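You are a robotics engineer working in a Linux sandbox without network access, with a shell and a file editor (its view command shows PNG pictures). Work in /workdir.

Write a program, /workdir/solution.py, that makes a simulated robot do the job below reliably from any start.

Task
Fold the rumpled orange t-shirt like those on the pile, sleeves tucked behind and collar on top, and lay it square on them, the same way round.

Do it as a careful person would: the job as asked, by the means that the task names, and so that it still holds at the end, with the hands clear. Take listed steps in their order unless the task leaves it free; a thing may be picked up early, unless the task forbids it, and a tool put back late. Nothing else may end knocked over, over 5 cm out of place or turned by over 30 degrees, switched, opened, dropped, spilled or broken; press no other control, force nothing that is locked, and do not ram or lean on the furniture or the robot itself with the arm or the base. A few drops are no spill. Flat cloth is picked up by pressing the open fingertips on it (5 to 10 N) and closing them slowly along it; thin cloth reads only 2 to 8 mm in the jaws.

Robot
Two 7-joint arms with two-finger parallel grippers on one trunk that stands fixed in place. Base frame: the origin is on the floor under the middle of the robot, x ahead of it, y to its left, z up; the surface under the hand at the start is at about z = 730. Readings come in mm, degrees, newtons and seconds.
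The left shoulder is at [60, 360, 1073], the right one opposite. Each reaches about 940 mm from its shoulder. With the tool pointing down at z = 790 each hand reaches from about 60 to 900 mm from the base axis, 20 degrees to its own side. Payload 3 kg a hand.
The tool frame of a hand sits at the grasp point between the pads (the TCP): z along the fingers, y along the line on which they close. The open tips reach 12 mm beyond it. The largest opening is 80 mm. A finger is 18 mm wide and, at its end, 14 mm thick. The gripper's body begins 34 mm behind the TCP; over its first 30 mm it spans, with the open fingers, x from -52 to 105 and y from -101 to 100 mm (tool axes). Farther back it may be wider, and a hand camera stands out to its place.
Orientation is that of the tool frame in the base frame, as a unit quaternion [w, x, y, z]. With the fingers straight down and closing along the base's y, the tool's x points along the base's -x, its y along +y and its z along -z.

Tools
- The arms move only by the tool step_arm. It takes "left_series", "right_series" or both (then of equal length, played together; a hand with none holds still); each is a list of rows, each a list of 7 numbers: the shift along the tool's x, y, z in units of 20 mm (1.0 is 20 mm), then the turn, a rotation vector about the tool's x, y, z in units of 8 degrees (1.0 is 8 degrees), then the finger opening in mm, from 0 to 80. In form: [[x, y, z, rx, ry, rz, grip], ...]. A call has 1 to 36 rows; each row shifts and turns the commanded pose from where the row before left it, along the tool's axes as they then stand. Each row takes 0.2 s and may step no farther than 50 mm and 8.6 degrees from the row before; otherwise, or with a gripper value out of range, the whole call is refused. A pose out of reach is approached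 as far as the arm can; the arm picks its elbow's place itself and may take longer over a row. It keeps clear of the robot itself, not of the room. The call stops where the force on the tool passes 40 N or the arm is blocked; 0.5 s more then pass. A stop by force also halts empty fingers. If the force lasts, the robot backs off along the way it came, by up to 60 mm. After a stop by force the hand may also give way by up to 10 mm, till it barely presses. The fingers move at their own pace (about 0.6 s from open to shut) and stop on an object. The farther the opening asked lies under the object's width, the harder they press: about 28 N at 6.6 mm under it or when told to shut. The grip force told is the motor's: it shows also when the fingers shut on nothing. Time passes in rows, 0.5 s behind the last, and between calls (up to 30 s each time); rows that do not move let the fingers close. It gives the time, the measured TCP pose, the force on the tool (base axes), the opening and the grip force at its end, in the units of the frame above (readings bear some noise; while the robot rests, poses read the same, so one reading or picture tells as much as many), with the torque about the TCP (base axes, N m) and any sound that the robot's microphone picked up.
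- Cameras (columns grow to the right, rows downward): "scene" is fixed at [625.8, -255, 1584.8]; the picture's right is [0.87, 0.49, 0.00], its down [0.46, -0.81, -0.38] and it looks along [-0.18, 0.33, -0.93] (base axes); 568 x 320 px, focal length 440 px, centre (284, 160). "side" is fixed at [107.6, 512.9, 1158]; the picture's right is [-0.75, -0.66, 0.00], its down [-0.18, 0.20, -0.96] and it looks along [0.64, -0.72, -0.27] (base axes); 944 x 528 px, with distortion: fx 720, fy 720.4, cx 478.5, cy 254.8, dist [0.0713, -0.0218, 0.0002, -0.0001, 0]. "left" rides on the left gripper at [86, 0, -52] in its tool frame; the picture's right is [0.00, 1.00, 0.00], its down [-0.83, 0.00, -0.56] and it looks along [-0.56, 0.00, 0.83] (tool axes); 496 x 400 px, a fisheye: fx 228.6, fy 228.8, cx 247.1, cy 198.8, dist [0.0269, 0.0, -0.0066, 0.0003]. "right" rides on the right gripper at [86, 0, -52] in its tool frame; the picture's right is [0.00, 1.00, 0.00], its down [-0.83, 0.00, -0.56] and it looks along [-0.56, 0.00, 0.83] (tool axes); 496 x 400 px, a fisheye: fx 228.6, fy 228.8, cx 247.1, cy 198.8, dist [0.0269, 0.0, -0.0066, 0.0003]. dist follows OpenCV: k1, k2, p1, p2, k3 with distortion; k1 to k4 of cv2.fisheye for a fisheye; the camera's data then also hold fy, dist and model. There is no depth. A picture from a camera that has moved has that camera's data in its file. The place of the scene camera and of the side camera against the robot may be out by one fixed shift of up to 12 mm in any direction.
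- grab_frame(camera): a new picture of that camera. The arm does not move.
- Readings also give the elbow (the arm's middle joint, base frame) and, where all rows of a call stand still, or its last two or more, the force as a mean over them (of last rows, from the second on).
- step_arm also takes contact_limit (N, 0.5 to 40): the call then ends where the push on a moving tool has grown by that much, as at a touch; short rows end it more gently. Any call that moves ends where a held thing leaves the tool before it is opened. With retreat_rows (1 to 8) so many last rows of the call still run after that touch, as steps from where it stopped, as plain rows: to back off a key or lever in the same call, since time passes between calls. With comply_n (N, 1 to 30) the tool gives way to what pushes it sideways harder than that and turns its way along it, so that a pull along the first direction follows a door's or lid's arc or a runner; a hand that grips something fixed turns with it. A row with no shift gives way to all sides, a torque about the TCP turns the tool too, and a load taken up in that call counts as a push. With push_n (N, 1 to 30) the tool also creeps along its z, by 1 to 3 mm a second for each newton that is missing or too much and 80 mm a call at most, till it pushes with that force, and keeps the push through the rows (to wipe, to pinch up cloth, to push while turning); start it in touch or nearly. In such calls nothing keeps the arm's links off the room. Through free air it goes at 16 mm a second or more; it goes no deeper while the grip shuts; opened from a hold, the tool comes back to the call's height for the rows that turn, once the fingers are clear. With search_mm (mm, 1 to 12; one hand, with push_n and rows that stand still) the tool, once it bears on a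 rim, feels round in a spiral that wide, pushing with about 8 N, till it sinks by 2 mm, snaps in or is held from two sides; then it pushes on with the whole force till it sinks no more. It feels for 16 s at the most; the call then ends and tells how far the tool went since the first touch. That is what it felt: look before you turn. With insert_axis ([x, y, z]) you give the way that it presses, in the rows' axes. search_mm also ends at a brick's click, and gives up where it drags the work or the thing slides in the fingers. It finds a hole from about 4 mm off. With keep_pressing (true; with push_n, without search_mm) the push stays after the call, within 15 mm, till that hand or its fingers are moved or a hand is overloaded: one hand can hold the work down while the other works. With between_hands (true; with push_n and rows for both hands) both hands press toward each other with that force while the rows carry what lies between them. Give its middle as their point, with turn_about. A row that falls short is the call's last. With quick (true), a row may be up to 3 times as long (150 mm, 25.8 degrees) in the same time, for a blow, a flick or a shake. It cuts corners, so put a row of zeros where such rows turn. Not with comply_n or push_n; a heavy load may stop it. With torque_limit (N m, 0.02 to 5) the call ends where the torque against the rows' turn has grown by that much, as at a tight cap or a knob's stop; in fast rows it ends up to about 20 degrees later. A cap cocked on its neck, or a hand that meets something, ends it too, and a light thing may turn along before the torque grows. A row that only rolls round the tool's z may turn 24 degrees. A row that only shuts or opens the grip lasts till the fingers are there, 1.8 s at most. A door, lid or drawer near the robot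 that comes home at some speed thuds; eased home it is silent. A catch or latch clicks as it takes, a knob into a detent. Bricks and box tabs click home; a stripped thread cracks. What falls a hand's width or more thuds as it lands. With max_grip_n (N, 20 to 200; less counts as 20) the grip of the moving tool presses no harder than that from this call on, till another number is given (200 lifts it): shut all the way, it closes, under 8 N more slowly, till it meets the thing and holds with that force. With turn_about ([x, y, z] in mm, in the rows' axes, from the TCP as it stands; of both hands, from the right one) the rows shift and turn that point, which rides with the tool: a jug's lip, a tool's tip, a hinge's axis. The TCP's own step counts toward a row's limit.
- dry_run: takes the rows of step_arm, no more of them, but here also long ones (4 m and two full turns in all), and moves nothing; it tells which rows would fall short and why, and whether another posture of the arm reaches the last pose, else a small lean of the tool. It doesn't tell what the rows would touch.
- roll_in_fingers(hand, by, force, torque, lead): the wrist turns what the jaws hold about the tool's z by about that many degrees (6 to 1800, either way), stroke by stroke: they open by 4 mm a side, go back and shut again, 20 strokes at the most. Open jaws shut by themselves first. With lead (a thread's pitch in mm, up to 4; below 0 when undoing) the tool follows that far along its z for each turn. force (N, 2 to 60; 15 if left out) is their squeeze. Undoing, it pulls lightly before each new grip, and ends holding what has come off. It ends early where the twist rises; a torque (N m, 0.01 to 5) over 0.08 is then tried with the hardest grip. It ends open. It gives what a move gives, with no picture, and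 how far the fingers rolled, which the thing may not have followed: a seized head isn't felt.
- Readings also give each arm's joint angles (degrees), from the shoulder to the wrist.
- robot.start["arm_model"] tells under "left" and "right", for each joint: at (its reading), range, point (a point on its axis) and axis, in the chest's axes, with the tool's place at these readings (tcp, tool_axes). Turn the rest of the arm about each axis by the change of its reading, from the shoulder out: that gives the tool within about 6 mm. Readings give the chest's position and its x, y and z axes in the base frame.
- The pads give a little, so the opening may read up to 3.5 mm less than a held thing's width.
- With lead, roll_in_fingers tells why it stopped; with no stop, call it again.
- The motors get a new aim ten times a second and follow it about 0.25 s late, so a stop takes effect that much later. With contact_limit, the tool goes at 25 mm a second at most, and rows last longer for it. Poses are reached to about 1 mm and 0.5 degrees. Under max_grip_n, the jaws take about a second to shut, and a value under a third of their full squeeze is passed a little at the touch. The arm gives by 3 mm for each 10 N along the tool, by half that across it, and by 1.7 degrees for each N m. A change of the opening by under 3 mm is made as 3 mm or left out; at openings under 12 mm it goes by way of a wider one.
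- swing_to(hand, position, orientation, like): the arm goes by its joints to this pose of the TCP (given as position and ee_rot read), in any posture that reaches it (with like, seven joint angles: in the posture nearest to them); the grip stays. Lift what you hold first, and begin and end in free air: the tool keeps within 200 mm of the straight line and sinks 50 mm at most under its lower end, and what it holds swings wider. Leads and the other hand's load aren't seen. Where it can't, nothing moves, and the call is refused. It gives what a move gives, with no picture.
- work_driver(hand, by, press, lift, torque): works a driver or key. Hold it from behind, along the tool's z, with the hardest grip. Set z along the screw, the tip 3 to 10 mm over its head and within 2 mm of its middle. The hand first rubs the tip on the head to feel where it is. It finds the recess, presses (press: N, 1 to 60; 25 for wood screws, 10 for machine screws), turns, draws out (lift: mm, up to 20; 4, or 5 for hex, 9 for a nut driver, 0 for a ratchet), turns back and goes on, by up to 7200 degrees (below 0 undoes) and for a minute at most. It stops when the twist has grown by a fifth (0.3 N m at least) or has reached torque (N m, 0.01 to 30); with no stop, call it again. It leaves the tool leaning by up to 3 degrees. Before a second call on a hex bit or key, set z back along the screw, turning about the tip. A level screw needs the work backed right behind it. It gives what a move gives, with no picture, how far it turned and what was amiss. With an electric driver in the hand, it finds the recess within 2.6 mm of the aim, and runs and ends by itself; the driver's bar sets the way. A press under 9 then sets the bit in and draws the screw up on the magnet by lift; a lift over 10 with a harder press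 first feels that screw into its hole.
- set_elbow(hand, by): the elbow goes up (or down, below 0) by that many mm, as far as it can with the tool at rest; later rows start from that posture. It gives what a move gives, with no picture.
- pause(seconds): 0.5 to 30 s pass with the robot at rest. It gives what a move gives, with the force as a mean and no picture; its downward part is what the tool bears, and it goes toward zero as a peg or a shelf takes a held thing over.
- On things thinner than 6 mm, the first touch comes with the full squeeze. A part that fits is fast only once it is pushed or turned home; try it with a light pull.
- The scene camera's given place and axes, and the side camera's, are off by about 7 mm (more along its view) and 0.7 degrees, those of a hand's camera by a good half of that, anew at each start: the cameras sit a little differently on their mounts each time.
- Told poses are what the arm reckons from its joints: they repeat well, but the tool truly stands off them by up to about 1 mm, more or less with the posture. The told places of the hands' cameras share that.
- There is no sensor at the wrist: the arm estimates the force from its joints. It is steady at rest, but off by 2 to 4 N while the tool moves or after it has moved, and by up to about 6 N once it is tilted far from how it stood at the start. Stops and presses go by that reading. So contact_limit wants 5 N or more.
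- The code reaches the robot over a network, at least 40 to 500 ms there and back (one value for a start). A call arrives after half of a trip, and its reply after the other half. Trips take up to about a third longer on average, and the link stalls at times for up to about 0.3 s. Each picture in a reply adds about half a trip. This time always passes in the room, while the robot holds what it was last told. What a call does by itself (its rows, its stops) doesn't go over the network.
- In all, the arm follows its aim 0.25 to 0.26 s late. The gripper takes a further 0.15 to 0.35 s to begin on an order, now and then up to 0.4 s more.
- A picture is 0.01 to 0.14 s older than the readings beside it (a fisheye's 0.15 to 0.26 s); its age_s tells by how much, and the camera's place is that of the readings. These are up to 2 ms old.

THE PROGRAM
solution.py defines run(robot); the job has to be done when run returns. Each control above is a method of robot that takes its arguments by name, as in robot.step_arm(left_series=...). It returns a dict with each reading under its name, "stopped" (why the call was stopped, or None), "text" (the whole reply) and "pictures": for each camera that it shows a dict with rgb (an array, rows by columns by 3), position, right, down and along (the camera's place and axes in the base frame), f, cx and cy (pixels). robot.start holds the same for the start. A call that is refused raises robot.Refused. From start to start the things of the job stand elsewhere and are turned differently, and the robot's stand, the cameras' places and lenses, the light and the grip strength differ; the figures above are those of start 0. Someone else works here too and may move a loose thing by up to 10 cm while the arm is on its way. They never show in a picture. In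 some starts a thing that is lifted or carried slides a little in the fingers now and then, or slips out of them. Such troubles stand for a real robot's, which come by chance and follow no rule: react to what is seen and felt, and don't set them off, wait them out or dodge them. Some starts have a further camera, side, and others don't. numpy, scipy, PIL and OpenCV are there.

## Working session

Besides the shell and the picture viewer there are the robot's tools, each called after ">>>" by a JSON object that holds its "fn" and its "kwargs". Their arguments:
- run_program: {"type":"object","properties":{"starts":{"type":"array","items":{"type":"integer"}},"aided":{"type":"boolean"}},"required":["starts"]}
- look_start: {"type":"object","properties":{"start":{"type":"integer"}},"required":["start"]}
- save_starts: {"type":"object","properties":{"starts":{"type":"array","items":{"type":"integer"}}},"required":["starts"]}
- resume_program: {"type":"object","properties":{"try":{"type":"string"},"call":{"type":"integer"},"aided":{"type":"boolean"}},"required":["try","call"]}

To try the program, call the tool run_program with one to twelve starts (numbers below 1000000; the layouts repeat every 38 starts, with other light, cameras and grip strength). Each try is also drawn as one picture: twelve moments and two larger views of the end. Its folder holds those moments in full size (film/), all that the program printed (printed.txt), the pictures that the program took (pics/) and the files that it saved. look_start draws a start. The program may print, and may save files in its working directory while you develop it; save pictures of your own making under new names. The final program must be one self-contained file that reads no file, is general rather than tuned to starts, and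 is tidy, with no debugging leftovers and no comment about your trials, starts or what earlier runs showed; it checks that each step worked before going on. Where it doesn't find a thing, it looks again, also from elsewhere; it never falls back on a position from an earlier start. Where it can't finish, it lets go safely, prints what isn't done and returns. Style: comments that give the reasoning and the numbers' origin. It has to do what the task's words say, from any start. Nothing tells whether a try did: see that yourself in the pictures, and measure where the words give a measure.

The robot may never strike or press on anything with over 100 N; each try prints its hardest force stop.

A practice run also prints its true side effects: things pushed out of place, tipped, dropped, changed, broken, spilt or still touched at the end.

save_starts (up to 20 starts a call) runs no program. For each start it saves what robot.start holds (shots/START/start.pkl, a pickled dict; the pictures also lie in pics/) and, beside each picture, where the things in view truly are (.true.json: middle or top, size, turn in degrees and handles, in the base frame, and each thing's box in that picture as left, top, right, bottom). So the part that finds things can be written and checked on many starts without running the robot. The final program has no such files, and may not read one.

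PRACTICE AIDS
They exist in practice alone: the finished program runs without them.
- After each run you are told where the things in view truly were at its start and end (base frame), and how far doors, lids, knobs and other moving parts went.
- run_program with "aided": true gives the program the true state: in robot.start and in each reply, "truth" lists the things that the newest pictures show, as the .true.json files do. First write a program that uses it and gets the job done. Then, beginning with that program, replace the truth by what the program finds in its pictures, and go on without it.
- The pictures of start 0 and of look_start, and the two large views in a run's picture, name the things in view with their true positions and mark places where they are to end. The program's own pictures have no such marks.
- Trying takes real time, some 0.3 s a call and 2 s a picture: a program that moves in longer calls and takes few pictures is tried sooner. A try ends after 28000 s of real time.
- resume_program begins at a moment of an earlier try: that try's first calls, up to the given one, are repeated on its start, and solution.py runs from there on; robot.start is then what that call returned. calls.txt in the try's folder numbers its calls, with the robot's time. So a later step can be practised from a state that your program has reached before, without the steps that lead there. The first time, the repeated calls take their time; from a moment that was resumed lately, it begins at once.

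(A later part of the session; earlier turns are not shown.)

```bash
cd /workdir && cat dev/layouts.py && python3 dev/layouts.py | head -50; cat runs/010_start0/log.txt | cut -c1-330 | tail -48; ls runs/010_start0 runs/010_start0/*/ | head -120
```

```text
import json,glob,numpy as np,pickle
def layout(n):
    seen={}
    for f in sorted(glob.glob(f'/workdir/shots/{n}/pics/*.true.json')):
        d=json.load(open(f)); d=d if isinstance(d,list) else d.get('things',d)
        for t in d:
            k=t['name']+(str(round(t['centre'][2])) if 'folded' in t['name'] else '')
            seen.setdefault(k,t)
    return seen
if __name__=='__main__':
    s=layout(0)
    for k,t in s.items(): print(k,{a:b for a,b in t.items() if a!='box'})
    import sys
    exec(open('/workdir/src/a_motion.py').read()+open('/workdir/src/b_vision.py').read())
    for n in range(38):
        s=layout(n); p=[t for k,t in s.items() if 'folded' in k]; p.sort(key=lambda t:-t['centre'][2])
        st=pickle.load(open(f'/workdir/shots/{n}/start.pkl','rb'))
        plan=Plan([st['pictures'][h] for h in HANDS],730.)
        blue=(plan.yellow<-0.25)[:,(PLAN_Y>-500)&(PLAN_Y<300)].mean(1)>0.3
        far=PLAN_X[np.argmax(blue&(PLAN_X>700))]
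        t=p[0] if p else None
        if t:
            c=np.array(t['centre'][:2]); a=way(t['yaw']+90); b=way(t['yaw']+180)
            cs=np.array([c+i*122*a+j*107*b for i in(-1,1) for j in(-1,1)])
            print(n,'near',int(far-700),'pile',c.astype(int),'dir',int(t['yaw']+90),'ymax',int(cs[:,1].max()),'xmin',int(cs[:,0].min()),'xmax',int(cs[:,0].max()),'Rfar',int(np.linalg.norm(c+122*a-[60,-360])),'Rnear',int(np.linalg.norm(c-122*a-[60,-360])),'Lnearleft',int(np.linalg.norm(c-122*a+85*b-[60,360])),'heap',np.array(s['orange t-shirt']['centre'][:2]).astype(int))
orange t-shirt {'name': 'orange t-shirt', 'centre': [641.0, -54.0, 756.0], 'corners': [[758.0, -28.0, 733.0], [639.0, 95.0, 738.0], [515.0, -78.0, 735.0], [638.0, -188.0, 760.0]], 'top_z': 810.0, 'own_corners': [[585.0, -73.0, 736.0], [614.0, -28.0, 732.0], [649.0, -88.0, 731.0], [650.0, 91.0, 737.0]], 'lies_open': 0.2, 'neck': [684.0, -19.0, 732.0]}
folded orange t-shirt761 {'name': 'folded orange t-shirt', 'centre': [686.0, -355.0, 761.0], 'size': [215.0, 244.0, 21.0], 'yaw': -89.0, 'tilt': 0, 'foot_top_z': [751.0, 771.0]}
folded orange t-shirt740 {'name': 'folded orange t-shirt', 'centre': [684.0, -363.0, 740.0], 'size': [215.0, 244.0, 21.0], 'yaw': -92.0, 'tilt': 0, 'foot_top_z': [728.0, 752.0]}
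0 near 340 pile [ 686 -355] dir 1 ymax -245 xmin 562 xmax 809 Rfar 748 Rnear 504 Lnearleft 807 heap [641 -54]
1 near 432 pile [ 703 -377] dir 31 ymax -222 xmin 543 xmax 862 Rfar 748 Rnear 544 Lnearleft 879 heap [646  -4]
2 near 456 pile [ 668 -204] dir -28 ymax -52 xmin 510 xmax 825 Rfar 722 Rnear 543 Lnearleft 691 heap [684 121]
3 near 280 pile [ 583 -421] dir 18 ymax -281 xmin 433 xmax 732 Rfar 639 Rnear 418 Lnearleft 830 heap [551 -83]
4 near 324 pile [ 672 -410] dir -18 ymax -270 xmin 522 xmax 821 Rfar 733 Rnear 496 Lnearleft 834 heap [ 594 -147]
5 near 380 pile [ 625 -501] dir 5 ymax -383 xmin 494 xmax 755 Rfar 698 Rnear 468 Lnearleft 899 heap [ 621 -206]
6 near 186 pile [ 484 -540] dir 10 ymax -413 xmin 345 xmax 622 Rfar 566 Rnear 364 Lnearleft 885 heap [ 441 -205]
7 near 386 pile [ 614 -321] dir -31 ymax -166 xmin 454 xmax 773 Rfar 659 Rnear 460 Lnearleft 735 heap [606 -45]
8 near 296 pile [ 668 -239] dir -2 ymax -127 xmin 542 xmax 793 Rfar 739 Rnear 501 Lnearleft 706 heap [582  54]
9 near 342 pile [ 682 -355] dir -5 ymax -237 xmin 551 xmax 812 Rfar 743 Rnear 500 Lnearleft 801 heap [545  66]
10 near 190 pile [ 381 -311] dir -3 ymax -197 xmin 253 xmax 508 Rfar 444 Rnear 206 Lnearleft 614 heap [430  43]
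11 near 488 pile [ 801 -301] dir -28 ymax -149 xmin 643 xmax 958 Rfar 848 Rnear 643 Lnearleft 855 heap [741  81]
13 near 360 pile [ 650 -586] dir 16 ymax -449 xmin 503 xmax 796 Rfar 732 Rnear 539 Lnearleft 1004 heap [ 615 -205]
14 near 240 pile [ 490 -420] dir -8 ymax -297 xmin 354 xmax 625 Rfar 556 Rnear 312 Lnearleft 750 heap [ 551 -117]
15 near 336 pile [ 576 -468] dir 14 ymax -334 xmin 431 xmax 720 Rfar 639 Rnear 420 Lnearleft 861 heap [598 -35]
16 near 384 pile [ 568 -424] dir 1 ymax -314 xmin 444 xmax 691 Rfar 633 Rnear 391 Lnearleft 799 heap [ 721 -154]
17 near 190 pile [ 405 -424] dir 21 ymax -280 xmin 252 xmax 557 Rfar 459 Rnear 254 Lnearleft 774 heap [437 -80]
18 near 240 pile [ 482 -465] dir -22 ymax -320 xmin 328 xmax 635 Rfar 555 Rnear 314 Lnearleft 778 heap [ 537 -193]
19 near 404 pile [ 733 -364] dir 12 ymax -233 xmin 591 xmax 874 Rfar 792 Rnear 554 Lnearleft 855 heap [670 -47]
20 near 386 pile [ 638 -348] dir -3 ymax -234 xmin 510 xmax 765 Rfar 699 Rnear 456 Lnearleft 769 heap [610  20]
21 near 450 pile [ 760 -403] dir 16 ymax -266 xmin 613 xmax 906 Rfar 817 Rnear 587 Lnearleft 907 heap [683  47]
22 near 390 pile [ 746 -331] dir -27 ymax -180 xmin 588 xmax 903 Rfar 795 Rnear 583 Lnearleft 832 heap [662  72]
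23 near 284 pile [ 588 -497] dir -19 ymax -356 xmin 437 xmax 738 Rfar 667 Rnear 423 Lnearleft 858 heap [ 496 -123]
24 near 290 pile [ 668 -465] dir -16 ymax -328 xmin 521 xmax 814 Rfar 738 Rnear 495 Lnearleft 876 heap [583 -81]
25 near 246 pile [ 459 -276] dir -28 ymax -124 xmin 301 xmax 616 Rfar 507 Rnear 323 Lnearleft 602 heap [467  -2]
26 near 240 pile [ 479 -245] dir 10 ymax -118 xmin 340 xmax 617 Rfar 556 Rnear 313 Lnearleft 612 heap [557  51]
27 near 294 pile [ 626 -390] dir -18 ymax -250 xmin 476 xmax 775 Rfar 685 Rnear 450 Lnearleft 790 heap [557  17]
28 near 190 pile [ 391 -209] dir -12 ymax -78 xmin 249 xmax 532 Rfar 467 Rnear 275 Lnearleft 514 heap [441  58]
29 near 238 pile [ 580 -500] dir -11 ymax -371 xmin 439 xmax 720 Rfar 660 Rnear 416 Lnearleft 860 heap [447 -43]
30 near 388 pile [ 763 -345] dir -2 ymax -233 xmin 637 xmax 888 Rfar 824 Rnear 581 Lnearleft 848 heap [625  17]
31 near 342 pile [ 631 -445] dir -7 ymax -323 xmin 496 xmax 765 Rfar 699 Rnear 455 Lnearleft 842 heap [586  31]
32 near 390 pile [ 718 -432] dir -27 ymax -281 xmin 560 xmax 875 Rfar 777 Rnear 549 Lnearleft 884 heap [ 623 -114]
33 near 406 pile [ 749 -349] dir -29 ymax -196 xmin 590 xmax 907 Rfar 797 Rnear 586 Lnearleft 848 heap [648 -56]
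34 near 400 pile [ 592 -444] dir 19 ymax -303 xmin 441 xmax 742 Rfar 648 Rnear 434 Lnearleft 856 heap [625  -2]
35 near 336 pile [ 680 -269] dir -20 ymax -126 xmin 528 xmax 831 Rfar 736 Rnear 522 Lnearleft 736 heap [571  76]
36 near 382 pile [ 692 -453] dir 24 ymax -305 xmin 537 xmax 846 Rfar 744 Rnear 539 Lnearleft 923 heap [653  13]
37 near 346 pile [ 647 -403] dir 8 ymax -280 xmin 511 xmax 782 Rfar 708 Rnear 470 Lnearleft 831 heap [596 -75]
#47 pic side corners=[[829,-227,1085],[824,242,963],[803,232,1076],[821,-232,1130]] top_z=1133 own_corners=[[832,-184,871],[839,-213,1030],[853,163,975],[790,123,759]] lies_open=0.17 neck=[824,231,1014]
#48 [873s t=127.6] step 18  | l [378,214,758] F[-2,-1,0] w3.3 q[95,38,-45,149,142,12,-173] | r [379,-219,757] F[1,1,2] w2.3 q[96,39,-47,150,142,14,-172] 
#49 [879s t=129.2] step 1  | l [378,214,758] F[-2,0,0] w36.3 q[96,38,-46,149,143,12,-173] | r [379,-220,758] F[1,1,-1] w36.3 q[96,39,-47,150,141,14,-172] 
#50 [885s t=135.3] step 10  | l [499,227,1131] F[0,0,-2] w79.9 q[123,42,-119,126,31,79,-100] | r [498,-173,1130] F[1,0,0] w79.9 q[126,40,-116,123,31,79,-92] 
#51 pic left corners=[[716,-142,733],[726,132,732],[378,224,742],[379,-232,742]] top_z=760 own_corners=[[632,-196,732],[477,-212,734],[531,162,742],[726,132,732]] lies_open=0.76 neck=[479,242,732]
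turned score 501 angle -87.5 [466. 259.] up False
near edge [-92.0, -97.0, -97.0, -99.0, -100.0, -104.0, -107.0, -109.0, -111.0, -112.0, -112.0]
corner [408. 227.] tip [132. 254.]
#53 [898s t=141.4] step 12  | l [716,125,757] F[-1,-1,-2] w35.6 q[160,-70,-127,84,-62,58,-42] | r [682,-136,756] F[0,0,1] w35.6 q[61,62,-48,94,57,51,-100] 
#54 [904s t=142.7] step 2  | l [716,127,746] F[-1,-1,-1] w35.6 q[159,-73,-125,84,-66,59,-41] | r [682,-136,746] F[1,0,1] w35.6 q[60,63,-47,94,58,50,-101] 
#55 [919s t=145.0] step 4 {'push_n': 7.0} | l [716,125,745] F[-1,-2,7] w3.6 q[159,-73,-125,83,-66,59,-41] | r [683,-135,745] F[0,-1,7] w2.3 q[60,63,-46,94,58,50,-101] 
pinched {'left': 3.6, 'right': 2.3}
#56 [946s t=149.1] step 12  | l [480,130,752] F[0,0,4] w3.3 q[146,-49,-126,136,-109,40,16] | r [502,-134,758] F[1,0,2] w2.3 q[82,44,-39,132,94,10,-127] 
#57 pic side corners=[[586,-216,742],[590,218,740],[394,229,742],[390,-228,742]] top_z=768 own_corners=[[546,-197,737],[487,-208,734],[543,161,742],[484,135,740]] lies_open=0.54 neck=[494,243,732]
#59 [963s t=151.8] step 1  | l [480,129,756] F[0,-1,3] w30.0 q[145,-48,-125,137,-109,40,16] | r [502,-133,760] F[1,0,1] w30.4 q[82,44,-39,132,96,9,-130] 
#60 [970s t=155.3] step 9  | l [478,228,1129] F[0,-1,-1] w79.9 q[93,-45,-58,128,-40,86,-38] | r [482,-173,1130] F[0,0,1] w79.9 q[132,38,-120,125,28,78,-90] 
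#61 pic left corners=[[588,-216,742],[580,221,736],[381,226,741],[390,-229,742]] top_z=765 own_corners=[[548,-196,737],[488,-208,734],[532,163,741],[472,129,759]] lies_open=0.55 neck=[481,244,732]
strip [-101.0, -99.0, -98.0, -97.0, -100.0, -98.0, -93.0] [106.0, 108.0, 111.0, 106.0, 115.0, 121.0, 114.0] widths [207.0, 207.0, 209.0, 203.0, 215.0, 219.0, 207.0]
hem {'left': np.float64(474.99999999999994), 'right': np.float64(482.99999999999994)}
#63 [977s t=164.4] step 17  | l [575,-209,819] F[0,0,-1] w36.3 q[20,60,36,78,-30,41,-121] | r [399,-221,820] F[2,0,1] w35.6 q[114,35,-76,159,110,36,-62] 
#64 [982s t=167.3] step 3  | l [573,-210,759] F[0,-1,0] w36.3 q[21,78,51,58,-57,65,-112] | r [398,-220,759] F[1,2,1] w35.6 q[107,49,-57,152,114,29,-51] 
#65 [991s t=169.3] step 2  | l [572,-211,748] F[-1,-1,1] w36.3 q[22,80,50,56,-57,65,-113] | r [399,-221,751] F[-1,1,2] w35.6 q[106,51,-56,151,116,29,-52] 
#66 [1002s t=171.8] step 4 {'push_n': 7.0} | l [575,-211,746] F[-2,1,8] w2.3 q[22,80,50,56,-57,65,-113] | r [399,-220,747] F[1,2,7] w3.3 q[105,51,-55,151,116,30,-52] 
pinched {'left': 2.3, 'right': 3.3}
#67 pic side corners=[[595,-208,730],[584,212,736],[385,215,742],[386,-219,730]] top_z=765 own_corners=[[550,-213,736],[489,-220,740],[538,152,741],[474,119,757]] lies_open=0.54 neck=[485,235,732]
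#69 [1034s t=178.6] step 24  | l [568,226,766] F[0,-2,-1] w2.3 q[-54,60,58,126,-66,36,-130] | r [394,225,771] F[2,-1,1] w3.3 q[105,62,-51,100,81,47,12] 
#70 pic side corners=[[585,34,761],[587,223,743],[378,232,748],[377,28,743]] top_z=800 own_corners=[[548,233,753],[479,232,756],[539,154,737],[471,123,749]] lies_open=0.26 neck=[486,236,732]
#71 pic scene corners=[[585,34,761],[587,223,743],[378,231,748],[377,28,743]] top_z=800 own_corners=[[548,233,753],[479,232,756],[539,154,737],[471,123,749]] lies_open=0.26 neck=[486,236,732]
#72 [1049s t=181.4] step 1  | l [569,227,771] F[0,-1,-2] w30.4 q[-54,59,58,126,-65,36,-131] | r [394,225,772] F[1,-1,0] w30.4 q[105,62,-51,100,81,47,12] 
#73 [1057s t=183.7] step 7  | l [568,326,930] F[0,-3,-2] w30.4 q[-83,52,85,132,-48,53,-147] | r [395,24,929] F[2,1,0] w30.4 q[131,33,-85,137,66,48,1] 
#74 [1059s t=187.2] step 13  | l [481,287,1080] F[1,-1,0] w79.9 q[-114,32,132,138,-30,70,-55] | r [481,-112,1081] F[1,0,0] w79.9 q[140,25,-114,126,19,68,-75] 
#75 pic left corners=[[581,244,743],[382,263,737],[377,26,743],[581,29,771]] top_z=799 own_corners=[[547,237,740],[480,241,734],[539,154,737],[471,122,749]] lies_open=0.28 neck=[486,236,732]
bundle [[-13.0, -101.0], [240.0, 117.0]]
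#77 [1063s t=191.4] step 8  | l [450,560,1111] F[1,-2,0] w79.9 q[-133,48,122,132,-44,82,-81] | r [684,-386,1060] F[0,-1,2] w79.9 q[60,29,-66,103,7,63,-96] 
pile [ 684. -356.] 0.9
#79 [1070s t=196.2] step 16  | r [482,14,761] F[0,1,3] w60.1 q[92,51,-48,117,61,42,3] 
#80 [1076s t=197.5] step 2  | r [483,14,749] F[2,0,4] w60.1 q[90,52,-47,116,62,41,2] 
#81 [1090s t=199.9] step 4 {'push_n': 7.0} | r [482,14,748] F[0,1,6] w4.6 q[90,52,-46,116,62,40,2] 
pinched {'right': 4.6}
#82 [1133s t=206.9] step 31  | r [835,-355,1029] F[1,0,-1] w4.3 q[19,56,-41,47,33,86,-101] 
#83 pic side corners=[[890,-304,874],[779,-288,895],[779,-432,801],[875,-438,1001]] top_z=1035 own_corners=[[811,-340,762],[775,-355,811],[857,-335,872],[808,-347,865]] lies_open=0.12 neck=[815,-350,782]
#84 pic scene corners=[[917,-371,811],[857,-276,918],[768,-301,893],[780,-434,801]] top_z=1035 own_corners=[[813,-340,762],[776,-356,811],[857,-335,872],[809,-347,865]] lies_open=0.12 neck=[815,-351,782]
#85 [1166s t=211.9] step 15  | r [585,-358,801] F[1,1,1] w4.0 q[51,36,-42,130,138,17,-204] 
#86 pic side corners=[[780,-443,780],[805,-257,777],[617,-285,789],[586,-452,783]] top_z=824 own_corners=[[815,-334,763],[754,-366,782],[717,-325,816],[739,-346,795]] lies_open=0.24 neck=[787,-356,781]
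#87 pic scene corners=[[780,-443,779],[805,-257,777],[617,-286,789],[587,-452,783]] top_z=824 own_corners=[[815,-334,763],[754,-366,782],[717,-325,817],[739,-346,795]] lies_open=0.24 neck=[787,-356,781]
#88 [1184s t=214.6] step 1  | r [586,-358,801] F[0,1,1] w44.2 q[53,37,-43,130,138,18,-203] 
#89 [1188s t=217.3] step 7  | r [683,-387,1060] F[1,0,0] w79.9 q[67,45,-81,102,27,68,-109] 
#90 pic right corners=[[780,-443,776],[805,-256,775],[602,-302,789],[589,-453,775]] top_z=825 own_corners=[[815,-334,763],[754,-366,781],[722,-323,815],[740,-346,795]] lies_open=0.24 neck=[787,-354,780]
runs/010_start0:
calls.txt
d01_survey.pkl
d01_survey.png
d02_heap.pkl
d02_heap.png
d03_tail.pkl
d03_tail.png
d04_diag.pkl
d04_diag.png
d06_laid.pkl
d06_laid.png
d08_turned.pkl
d08_turned.png
d10_turned.pkl
d10_turned.png
d12_strip.pkl
d12_strip.png
d15_bundle.pkl
d15_bundle.png
d16_pile.pkl
d16_pile.png
d19_end.pkl
d19_end.png
film
film.png
log.txt
pics
printed.txt
s05_hang_side.jpg
s07_hang_side.jpg
s09_hang_side.jpg
s11_flap_scene.jpg
s11_flap_side.jpg
s13_hem_scene.jpg
s13_hem_side.jpg
s14_half_scene.jpg
s14_half_side.jpg
s17_carry_scene.jpg
s17_carry_side.jpg
s18_placed_scene.jpg
s18_placed_side.jpg
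s20_end_scene.jpg
s20_end_side.jpg
solution.py

runs/010_start0/film/:
00_0s.png
01_25s.png
02_42s.png
03_61s.png
04_82s.png
05_101s.png
06_113s.png
07_136s.png
08_164s.png
09_191s.png
10_208s.png
11_220s.png

runs/010_start0/pics/:
000_left.json
000_left.png
000_right.json
000_right.png
000_scene.json
000_scene.png
000_side.json
000_side.png
002_left.json
002_left.png
003_right.json
003_right.png
006_left.json
006_left.png
007_right.json
007_right.png
016_right.json
016_right.png
029_left.json
029_left.png
036_side.json
036_side.png
041_left.json
041_left.png
043_right.json
043_right.png
050_side.json
050_side.png
056_left.json
056_left.png
057_right.json
057_right.png
064_side.json
064_side.png
069_left.json
069_left.png
070_right.json
070_right.png
077_side.json
077_side.png
078_scene.json
078_scene.png
081_left.json
081_left.png
082_right.json
082_right.png
088_side.json
088_side.png
089_scene.json
089_scene.png
091_side.json
091_side.png
092_scene.json
092_scene.png
096_left.json
096_left.png
097_right.json
097_right.png
100_right.json
```

```bash
cd /workdir && cat dev/fake.py dev/fake_script.py dev/sheet.py dev/zoom.py
```

```text
"kinematic stand-in with scripted masks, for checking code paths and clearances offline"
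import sys,pickle,numpy as np,os,cv2,inspect
from scipy.spatial.transform import Rotation
sys.path.insert(0,'/workdir/dev')
from layouts import layout
G={}
exec(compile(open('/workdir/solution.py').read(),'/workdir/solution.py','exec'),G)
globals().update({k:v for k,v in G.items() if k[0]!='_' and k!='run'})
BODY=np.array([[x,y,z] for x in(-32,32) for y in(-100,100) for z in(-37,-100)]+[[105,y,z] for y in(-25,25) for z in(-36,-80)],float)
class Fake:
    class Refused(Exception): pass
    def __init__(s,n):
        s.start=pickle.load(open(f'/workdir/shots/{n}/start.pkl','rb')); s.s=dict(s.start); s.s['text']=''; s.n=n
    def step_arm(s,**k):
        s.s=dict(s.s); P={}
        n=len(k.get('left_series') or k.get('right_series'))
        who=[f.function for f in inspect.stack()[3:7] if f.function not in('move','_play','call','run')]
        for h in HANDS:
            rows=k.get(h+'_series') or [[0]*6+[s.s[h+'_grip_width']]]*n
            assert len(rows)<=36
            p=np.array(s.s[h+'_position']); w,x,y,z=s.s[h+'_ee_rot']; R=Rotation.from_quat([x,y,z,w]); P[h]=[]
            for r in rows:
                assert np.linalg.norm(r[:3])*20<=50 and np.linalg.norm(r[3:6])*8<=8.6 and 0<=r[6]<=80.5
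                p=p+R.apply(np.array(r[:3])*20); R=R*Rotation.from_rotvec(np.array(r[3:6])*8,degrees=True); P[h].append((p,R))
            sp=min(spare_reach(h,p,R.apply([0,0,1])) for p,R in P[h]); low=min((p+R.apply(BODY))[:,2].min() for p,R in P[h])
            if sp<2: print(s.n,who,h,'REACH',round(sp))
            if low<736: print(s.n,who,h,'BODY LOW',round(low))
            if r[6]==0 and s.s[h+'_grip_width']>10 and abs(R.apply([0,0,1])[2])<0.99: print(s.n,who,h,'pinch lean',round(np.degrees(np.arccos(abs(R.apply([0,0,1])[2])))),'uneven',round(np.degrees(np.arcsin(abs(R.apply([0,1,0])[2])))))
            x,y,z,w=R.as_quat(); s.s[h+'_position']=p.round(1).tolist(); s.s[h+'_ee_rot']=[w,x,y,z]; s.s[h+'_grip_width']=max(r[6],3)
        def arm(h,p,R):
            w=p-207*R.apply([0,0,1]); d=unit(SHOULDER[h]+[0,0,300]-w)
            return np.array([p+(w-p)*a for a in(0.3,0.65,1,1.3)]+[w+d*a for a in(80,160,240)])
        gap=min(np.linalg.norm(arm('left',*a)[:,None]-arm('right',*b)[None],axis=2).min() for a,b in zip(P['left'],P['right']))
        if gap<150: print(s.n,who,'ARMS',round(gap))
        s.s['left_joint angles']=s.s['right_joint angles']=[0]; s.s['t']=round(s.s['t']+n*.2+.7,1); return s.s
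    def grab_frame(s,camera): return {'pictures':{camera:s.start['pictures'][camera]}}
def main(n):
    os.makedirs('/tmp/fk',exist_ok=True); os.chdir('/tmp/fk')
    if os.path.exists('log.txt'): os.remove('log.txt')
    L=layout(n); t=max((t for k,t in L.items() if 'folded' in k),key=lambda t:t['centre'][2])
    c=np.array(t['centre'][:2]); a=way(t['yaw']+90); b=way(t['yaw']+180)
    pile=filled([c+i*122*a+j*107*b for i,j in((1,1),(1,-1),(-1,-1),(-1,1))]); cream=filled([c-50*a+i*50*a+j*70*b for i,j in((1,1),(1,-1),(-1,-1),(-1,1))])
    near=NEAR[n]; hc=np.array(L['orange t-shirt']['centre'][:2])
    exec(open('/workdir/dev/fake_script.py').read(),{**G,**locals(),'G':G})
    f=Fake(n); G['run'](f); txt=open('log.txt').read()
    if 'Traceback' in txt: print(txt[txt.index('Traceback'):])
    print(n,'sim time',f.s['t'])
NEAR=dict(zip([0,1,2,3,4,5,6,7,8,9,10,11,13,14,15,16,17,18,19,20,21,22,23,24,25,26,27,28,29,30,31,32,33,34,35,36,37],[340,432,456,280,324,380,186,386,296,342,190,488,360,240,336,384,190,240,404,386,450,390,284,290,246,240,294,190,238,388,342,390,406,400,336,382,346]))
for n in sys.argv[1:]: main(int(n))
class P:
    def __init__(s,cams,z,screen=None):
        s.cream=cream&False; s.cameras=[]; s.colour=np.ones(pile.shape+(3,))
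G['Plan']=P; G['dbg']=lambda *a,**k:None; G['snap']=lambda *a:None
G['find_pile']=lambda cams:Frame(c,t['yaw']+90)
def survey(self):
    self.near=round((near-35)/50)*50+35; self.pile=G['find_pile'](0); pile_left=points_of(pile)[:,1].max(); self.basket={6:80,13:130}.get(n,max(pile_left+480,180))
    self.settle(pile_left); print('  xn,yc',self.xn,round(self.yc)); self.k=0
    self.overview(500,0,470)
    return []
def shirt_in(self,cams,height=0):
    plan=P(0,0)
    self.k+=1; k=self.k; T=lambda ang,o:CUT@turned(ang).T+o
    X=PLAN_X[:,None]; Y=PLAN_Y[None]
    if k==1: return plan,filled([hc+110*way(a) for a in range(0,360,20)])
    if k==2: l=self.arms.at('left')[:2]; return plan,filled([l,l+[100,-300],l+[0,-410],l+[-100,-300]])
    if k==3: return plan,filled(T(-135,[self.xn+240,self.yc+180]))&(X>self.xn)
    m=filled(T(-90,[self.xn+(125 if k<6 else 103),self.yc+234]))&(X>self.xn)
    if k==5: plan.cream|=m
    if k>=7: m&=X<self.xn+206
    if k>=8: m&=Y>self.yc+5
    return plan,m
Job.survey=survey; Job.shirt_in=shirt_in
"sheet.py RUN starts(comma|all) glob [cols] [half-size mm] [scale]: crops of the plan pictures round the shirt, one row a start"
import sys,glob,os,re,cv2,numpy as np,pickle
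sys.path.insert(0,'/workdir/dev')
from zoom import *
run=sys.argv[1]; starts=sorted(int(d.split('start')[1]) for d in glob.glob(f'/workdir/runs/{run}_start*')) if sys.argv[2]=='all' else list(map(int,sys.argv[2].split(',')))
pat=re.compile(sys.argv[3]); cols=int(sys.argv[4]); half=float(sys.argv[5]) if len(sys.argv)>5 else 310; sc=float(sys.argv[6]) if len(sys.argv)>6 else 0.55
N=int(2*half*sc); ims=[]
for n in starts:
    d=f'/workdir/runs/{run}_start{n}/'
    fs=sorted((f for f in os.listdir(d) if re.match(r'[ds]\d\d_',f) and not f.endswith('png') and pat.search(f)),key=lambda f:f[1:3])
    for f in fs:
        if f.endswith('pkl'):
            cams=pickle.load(open(d+f,'rb')); z=785 if 'end' in f or 'pile' in f else 737
            plan=Plan(cams,float(z)); g=plan.garments()
            if 'end' in f or 'pile' in f: m=max(g,key=lambda m:area(m&plan.cream))
            else: m=max(g,key=lambda m:points_of(m)[:,1].mean()+area(m)/1000)
            p=points_of(m); c=(p.min(0)+p.max(0))/2
            im=ortho(cams,c[0]-half,c[0]+half,c[1]-half,c[1]+half,z,sc,False)
        else:
            im=cv2.imread(d+f); h,w=im.shape[:2]; k=N/min(w,int(h*1.3)); im=cv2.resize(im,None,fx=k,fy=k,interpolation=cv2.INTER_AREA); x=max(0,(im.shape[1]-N)//2); im=im[:,x:x+N]
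        o=np.zeros((N,N,3),np.uint8); o[:min(N,im.shape[0]),:min(N,im.shape[1])]=im[:N,:N]
        cv2.putText(o,f'{n} {f[:-4]}',(4,14),0,0.5,(0,130,0),2); ims.append(o)
while len(ims)%cols: ims.append(ims[0]*0)
cv2.imwrite('/workdir/view/a.jpg',np.vstack([np.hstack(ims[i:i+cols]) for i in range(0,len(ims),cols)]),[1,88])
"zoomed plan views from saved cameras: zoom.py NCOLS x0 x1 y0 y1 z scale pkls..."
import sys,glob,pickle,numpy as np,cv2
src=open('/workdir/src/a_motion.py').read()+open('/workdir/src/b_vision.py').read()
exec(src)
def ortho(cams,x0,x1,y0,y1,z,s,grid=True):
    X=np.arange(x1,x0,-1/s); Y=np.arange(y1,y0,-1/s)
    g=np.stack(np.broadcast_arrays(X[:,None],Y[None],z),-1).astype(np.float32)
    tot=0;w=0
    for c in cams:
        u,v,free=project(c,g)
        col=cv2.remap(balanced(c['rgb']),u.astype(np.float32),v.astype(np.float32),cv2.INTER_CUBIC)
        ray=g-c['position']; sh=free*(ray[...,2]**2/np.sum(ray**2,-1))**6
        tot=tot+col*sh[...,None]; w=w+sh
    im=np.clip(tot/np.maximum(w,1e-9)[...,None]*230,0,255).astype(np.uint8)[:,:,::-1].copy()
    if grid:
        for x in np.arange(np.ceil(x0/50)*50,x1,50):
            r=int((x1-x)*s); cv2.line(im,(0,r),(12,r),(0,0,0),1); cv2.putText(im,str(int(x)),(14,r+4),0,0.35,(0,0,0),1)
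            for y in np.arange(np.ceil(y0/50)*50,y1,50): cv2.circle(im,(int((y1-y)*s),r),1,(255,0,0),-1)
        for y in np.arange(np.ceil(y0/50)*50,y1,50):
            c=int((y1-y)*s); cv2.putText(im,str(int(y)),(c-12,im.shape[0]-4),0,0.35,(0,0,0),1)
    return im
if __name__=='__main__':
    n=int(sys.argv[1]); x0,x1,y0,y1,z,s=map(float,sys.argv[2:8])
    fs=[f for a in sys.argv[8:] for f in sorted(glob.glob(a))]
    ims=[]
    for f in fs:
        im=ortho(pickle.load(open(f,'rb')),x0,x1,y0,y1,z,s); cv2.putText(im,f[-30:],(40,14),0,0.45,(0,120,0),1); ims.append(im)
    while len(ims)%n: ims.append(ims[0]*0)
    cv2.imwrite('/workdir/view/a.jpg',np.vstack([np.hstack(ims[i:i+n]) for i in range(0,len(ims),n)]),[1,90])
```

```bash
cd /workdir && python3 - <<'E'
import cv2,numpy as np
d='runs/010_start0/'
ims=[cv2.imread(d+f) for f in ['s14_half_side.jpg','s17_carry_side.jpg','s18_placed_side.jpg','s20_end_side.jpg']]
cv2.imwrite('view/a.jpg',np.vstack([np.hstack(ims[:2]),np.hstack(ims[2:])]),[1,85])
E
ls runs/008_start*/ | grep -i -E "carry|placed|end" | sort | uniq -c; cat runs/010_start0/calls.txt | sed -n 75,104p | cut -c1-150
```

```text
      1 d22_end.pkl
      1 d22_end.png
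      1 d23_end.pkl
      1 d23_end.png
      1 s20_carry_scene.jpg
      1 s20_carry_side.jpg
      1 s21_carry_scene.jpg
      1 s21_carry_side.jpg
      1 s21_placed_scene.jpg
      1 s21_placed_side.jpg
      1 s22_placed_scene.jpg
      1 s22_placed_side.jpg
      1 s23_end_scene.jpg
      1 s23_end_side.jpg
      1 s24_end_scene.jpg
      1 s24_end_side.jpg
75 187.6 s grab_frame
76 188.2 s grab_frame
77 191.4 s step_arm
78 191.8 s grab_frame
79 196.2 s step_arm
80 197.5 s step_arm
81 199.9 s step_arm
82 206.9 s step_arm
83 207.2 s grab_frame
84 207.8 s grab_frame
85 211.9 s step_arm
86 212.3 s grab_frame
87 212.9 s grab_frame
88 214.6 s step_arm
89 217.3 s step_arm
90 217.8 s grab_frame
91 218.6 s grab_frame
92 219.2 s grab_frame
```

View /workdir/view/a.jpg

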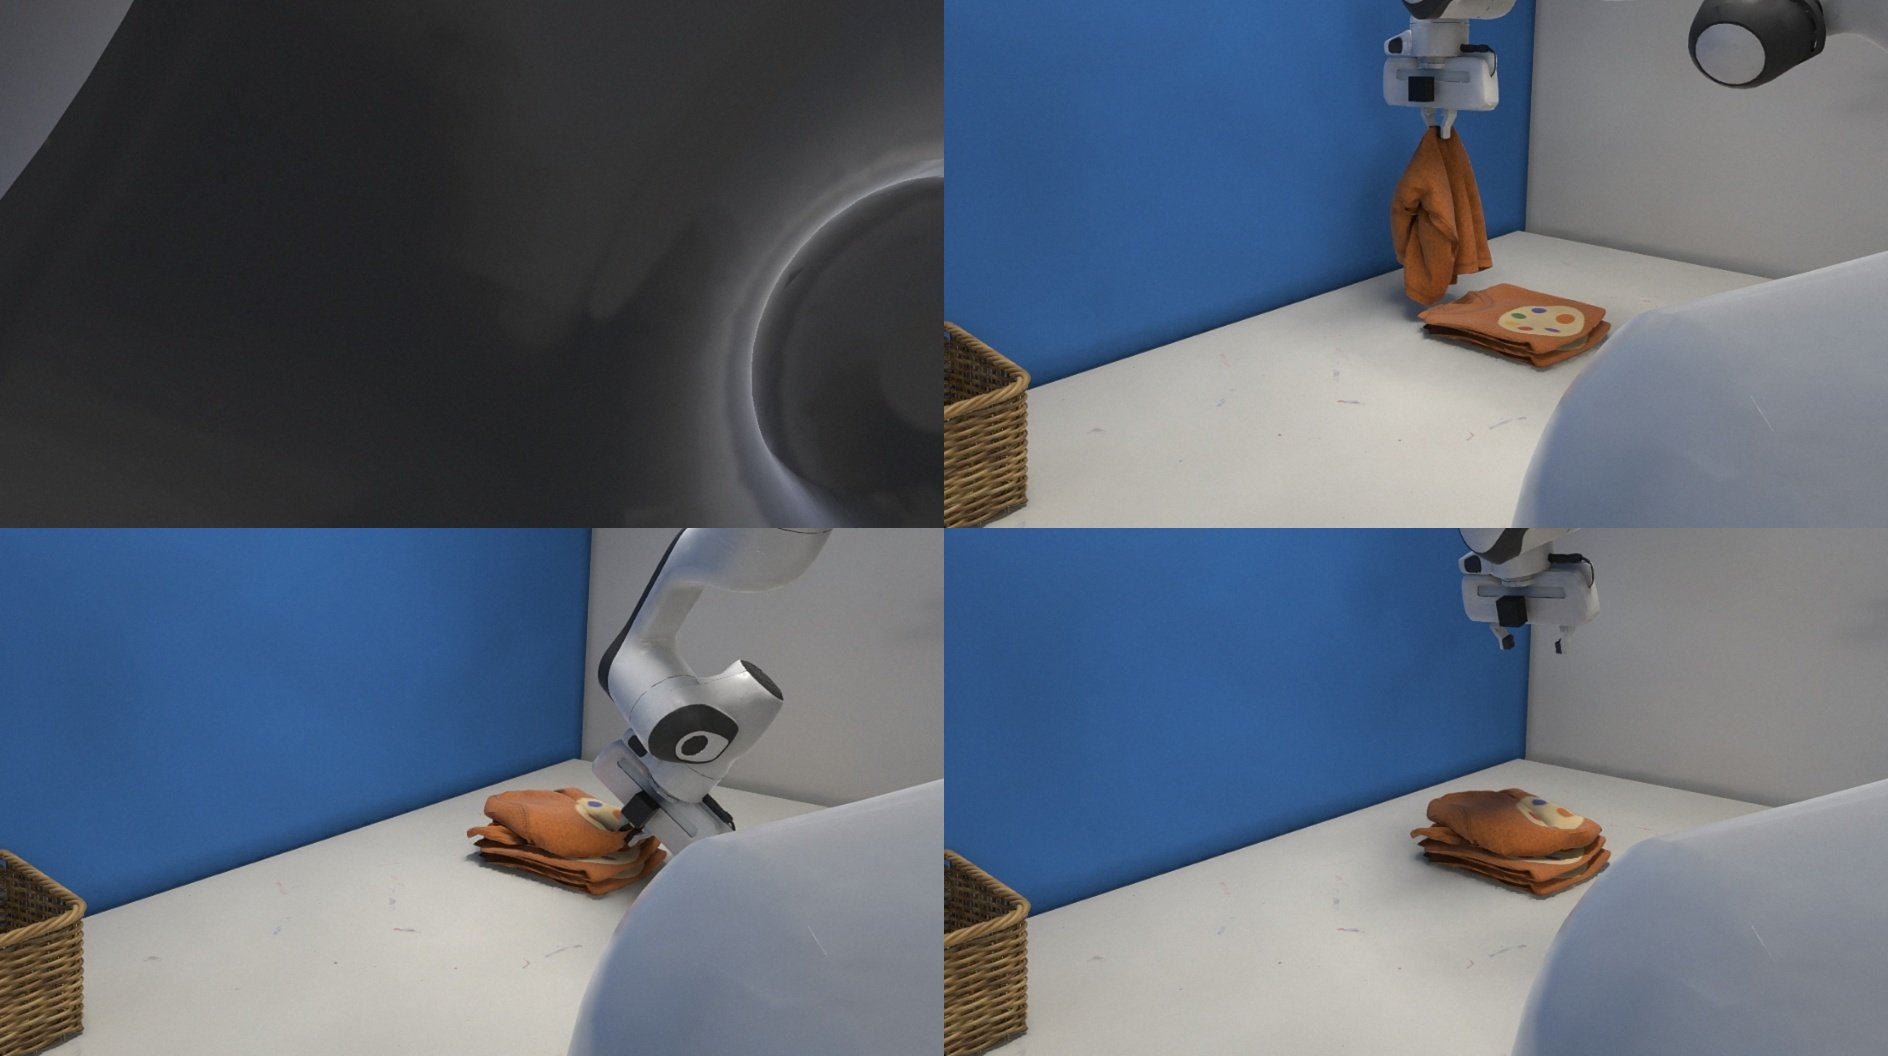

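```bash
cd /workdir && ls runs/008_start*/s2*_side.jpg; python3 - <<'E'
import cv2,numpy as np,glob,os
rows=[]
for d in sorted(set(os.path.dirname(f) for f in glob.glob('runs/008_start*/s2*carry_side.jpg'))):
    fs=[glob.glob(d+'/s2*_%s_side.jpg'%t)[0] for t in ('carry','placed','end')]
    rows.append(np.hstack([cv2.imread(f)[0:450,280:800] for f in fs]))
cv2.imwrite('view/a.jpg',np.vstack(rows),[1,85])
E
grep -h -A14 "^pile" runs/008_start*/log.txt | cut -c1-250 | head -40
```

```text
runs/008_start13/s21_carry_side.jpg
runs/008_start13/s22_placed_side.jpg
runs/008_start13/s24_end_side.jpg
runs/008_start2/s20_carry_side.jpg
runs/008_start2/s21_placed_side.jpg
runs/008_start2/s23_end_side.jpg
pile [ 651. -592.] 232 211 15.3
#90 [951s t=189.7] step 17  | r [487,-47,757] F[0,1,2] w76.0 
#91 [958s t=190.8] step 2  | r [488,-45,752] F[0,-2,4] w76.0 
#92 [983s t=194.4] step 4 {'push_n': 7.0} | r [488,-46,753] F[-1,0,7] w8.7 
pinched {'right': 8.7}
#93 [1058s t=202.1] step 34  | r [806,-551,1014] F[1,0,0] w7.8 
#94 pic side top_z=1034 own_corners=[[739,-499,813],[771,-604,802],[784,-499,909],[780,-516,944]] lies_open=0.1 neck=[838,-510,819]
#95 pic scene top_z=1034 own_corners=[[737,-498,814],[769,-604,803],[783,-499,909],[780,-516,944]] lies_open=0.1 neck=[836,-510,819]
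#96 [1091s t=207.8] step 15  | r [546,-620,801] F[2,-1,2] w7.8 
#97 pic side top_z=850 own_corners=[[679,-517,773],[704,-618,773],[613,-530,798],[585,-556,777]] lies_open=0.2 neck=[706,-533,773]
#98 pic scene top_z=850 own_corners=[[679,-517,773],[704,-618,773],[613,-530,798],[585,-557,777]] lies_open=0.2 neck=[706,-533,773]
#99 [1104s t=209.9] step 1  | r [546,-621,798] F[1,-2,0] w49.9 
#100 [1112s t=213.0] step 8  | r [650,-622,1060] F[1,-2,0] w80.0 
#101 pic right top_z=830 own_corners=[[680,-517,773],[704,-618,773],[613,-529,798],[585,-557,778]] lies_open=0.24 neck=[707,-533,773]
--
pile [ 662. -205.] 211 229 -29.4
#87 [1007s t=187.6] step 15  | r [576,207,759] F[-1,2,2] w66.0 
#88 [1016s t=188.9] step 2  | r [577,206,754] F[-1,2,8] w66.0 
#89 [1045s t=192.5] step 4 {'push_n': 7.0} | r [577,205,755] F[1,1,7] w8.0 
pinched {'right': 8.0}
#90 [1087s t=200.0] step 33  | r [800,-282,1017] F[0,0,0] w7.6 
#91 pic side top_z=1029 own_corners=[[757,-234,789],[759,-296,809],[837,-252,869],[795,-276,973]] lies_open=09 neck=[825,-279,779]
#92 pic scene top_z=1029 own_corners=[[757,-234,789],[757,-295,809],[837,-253,868],[795,-276,974]] lies_open=09 neck=[824,-280,779]
#93 [1118s t=204.9] step 15  | r [566,-152,800] F[2,1,2] w7.4 
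#94 pic side top_z=832 own_corners=[[743,-222,773],[699,-250,773],[706,-194,806],[595,-164,781]] lies_open=0.22 neck=[759,-243,788]
#96 [1133s t=207.6] step 1  | r [567,-152,799] F[1,2,0] w49.6 
#97 [1140s t=210.1] step 8  | r [663,-234,1060] F[0,1,0] w79.6 
#98 pic right top_z=831 own_corners=[[743,-222,773],[699,-250,773],[708,-194,806],[597,-164,784]] lies_open=0.23 neck=[760,-244,786]
```

View /workdir/view/a.jpg

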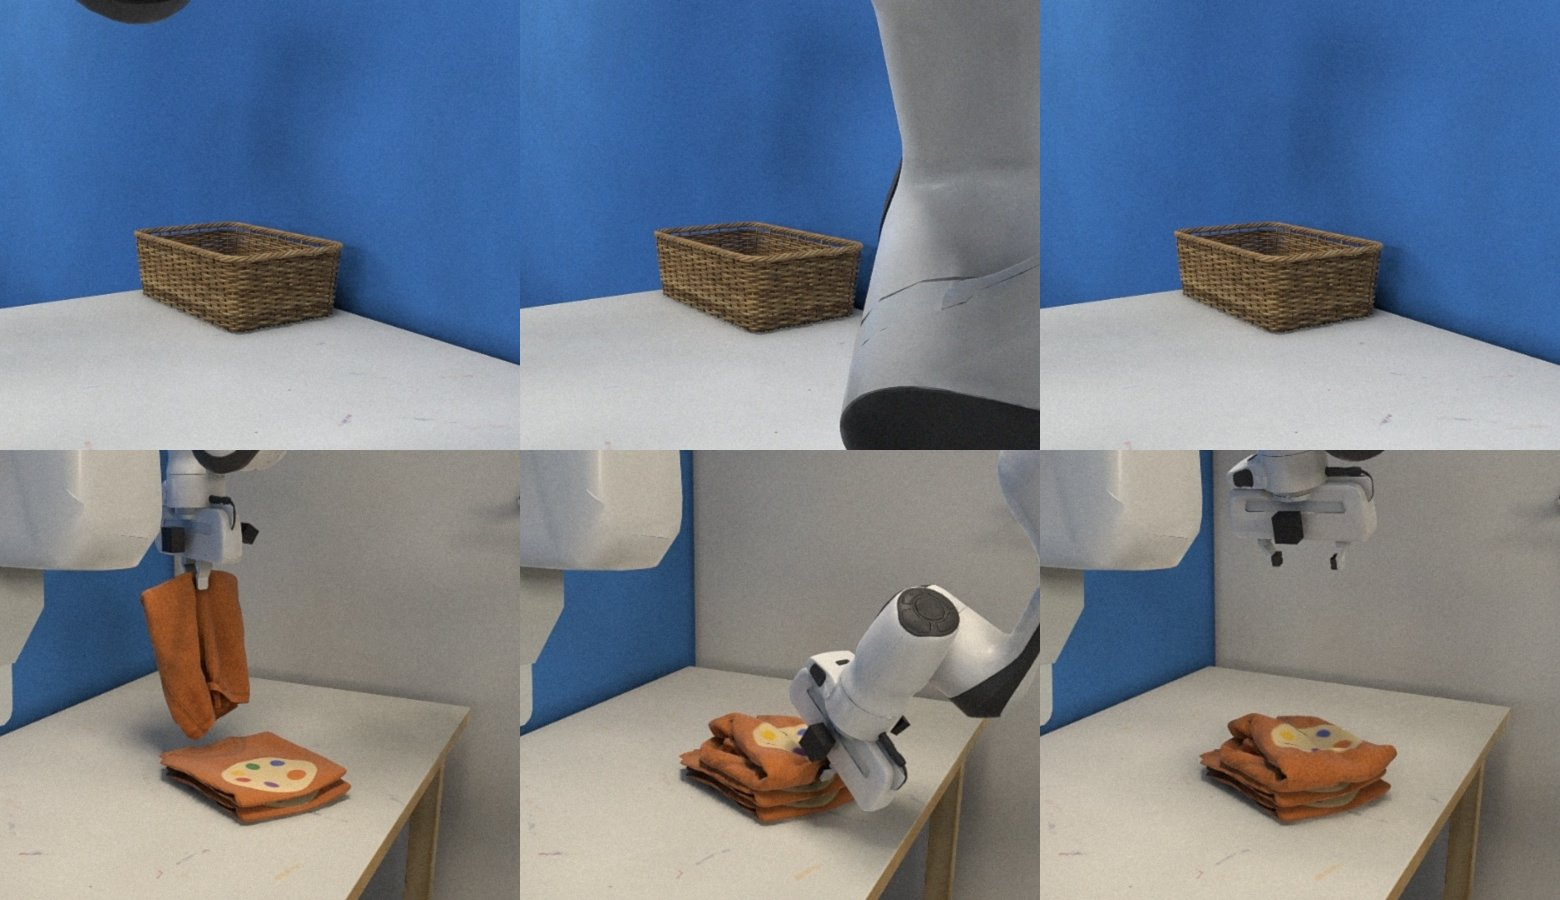

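```bash
cd /workdir && python3 - <<'E'
import cv2,numpy as np,glob,os
ims=[]
for n in (0,2):
    d=f'runs/010_start{n}/'
    print(sorted(os.listdir(d+'film')))
    for f in sorted(glob.glob(d+'d*_bundle.pkl')):
        import pickle
        for c in pickle.load(open(f,'rb')): ims.append(cv2.resize(c['rgb'][20:260,100:400,::-1],None,fx=2.5,fy=2.5,interpolation=cv2.INTER_CUBIC))
cv2.imwrite('view/a.jpg',np.vstack([np.hstack(ims[:2]),np.hstack(ims[2:])]),[1,85])
E
grep -B3 -A1 "^bundle" runs/010_start2/log.txt | cut -c1-300
```

```text
['00_0s.png', '01_25s.png', '02_42s.png', '03_61s.png', '04_82s.png', '05_101s.png', '06_113s.png', '07_136s.png', '08_164s.png', '09_191s.png', '10_208s.png', '11_220s.png']
['00_0s.png', '01_23s.png', '02_42s.png', '03_62s.png', '04_81s.png', '05_97s.png', '06_113s.png', '07_135s.png', '08_153s.png', '09_180s.png', '10_209s.png', '11_221s.png']
#76 [1125s t=185.7] step 7  | l [641,496,930] F[2,1,0] w29.6 q[-83,61,79,110,-50,67,-164] | r [475,195,930] F[1,1,0] w29.6 q[101,49,-62,99,65,58,15] 
#77 [1127s t=189.2] step 13  | l [569,488,1080] F[2,0,-1] w80.0 q[-108,26,104,121,-33,69,-80] | r [570,88,1080] F[0,0,-1] w80.0 q[84,40,-60,79,30,83,-65] 
#78 pic left corners=[[658,163,751],[654,406,732],[463,405,732],[458,166,740]] top_z=774 own_corners=[[640,398,734],[520,409,734],[622,275,737],[598,254,750]] lies_open=0.29 neck=[548,366,732]
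bundle [[-20.0, -108.0], [231.0, 111.0]]
#80 [1131s t=192.9] step 8  | l [451,560,1109] F[1,1,2] w80.0 q[-136,46,123,133,-42,79,-83] | r [675,-226,1059] F[1,1,0] w80.0 q[73,39,-71,96,18,73,-89] 
```

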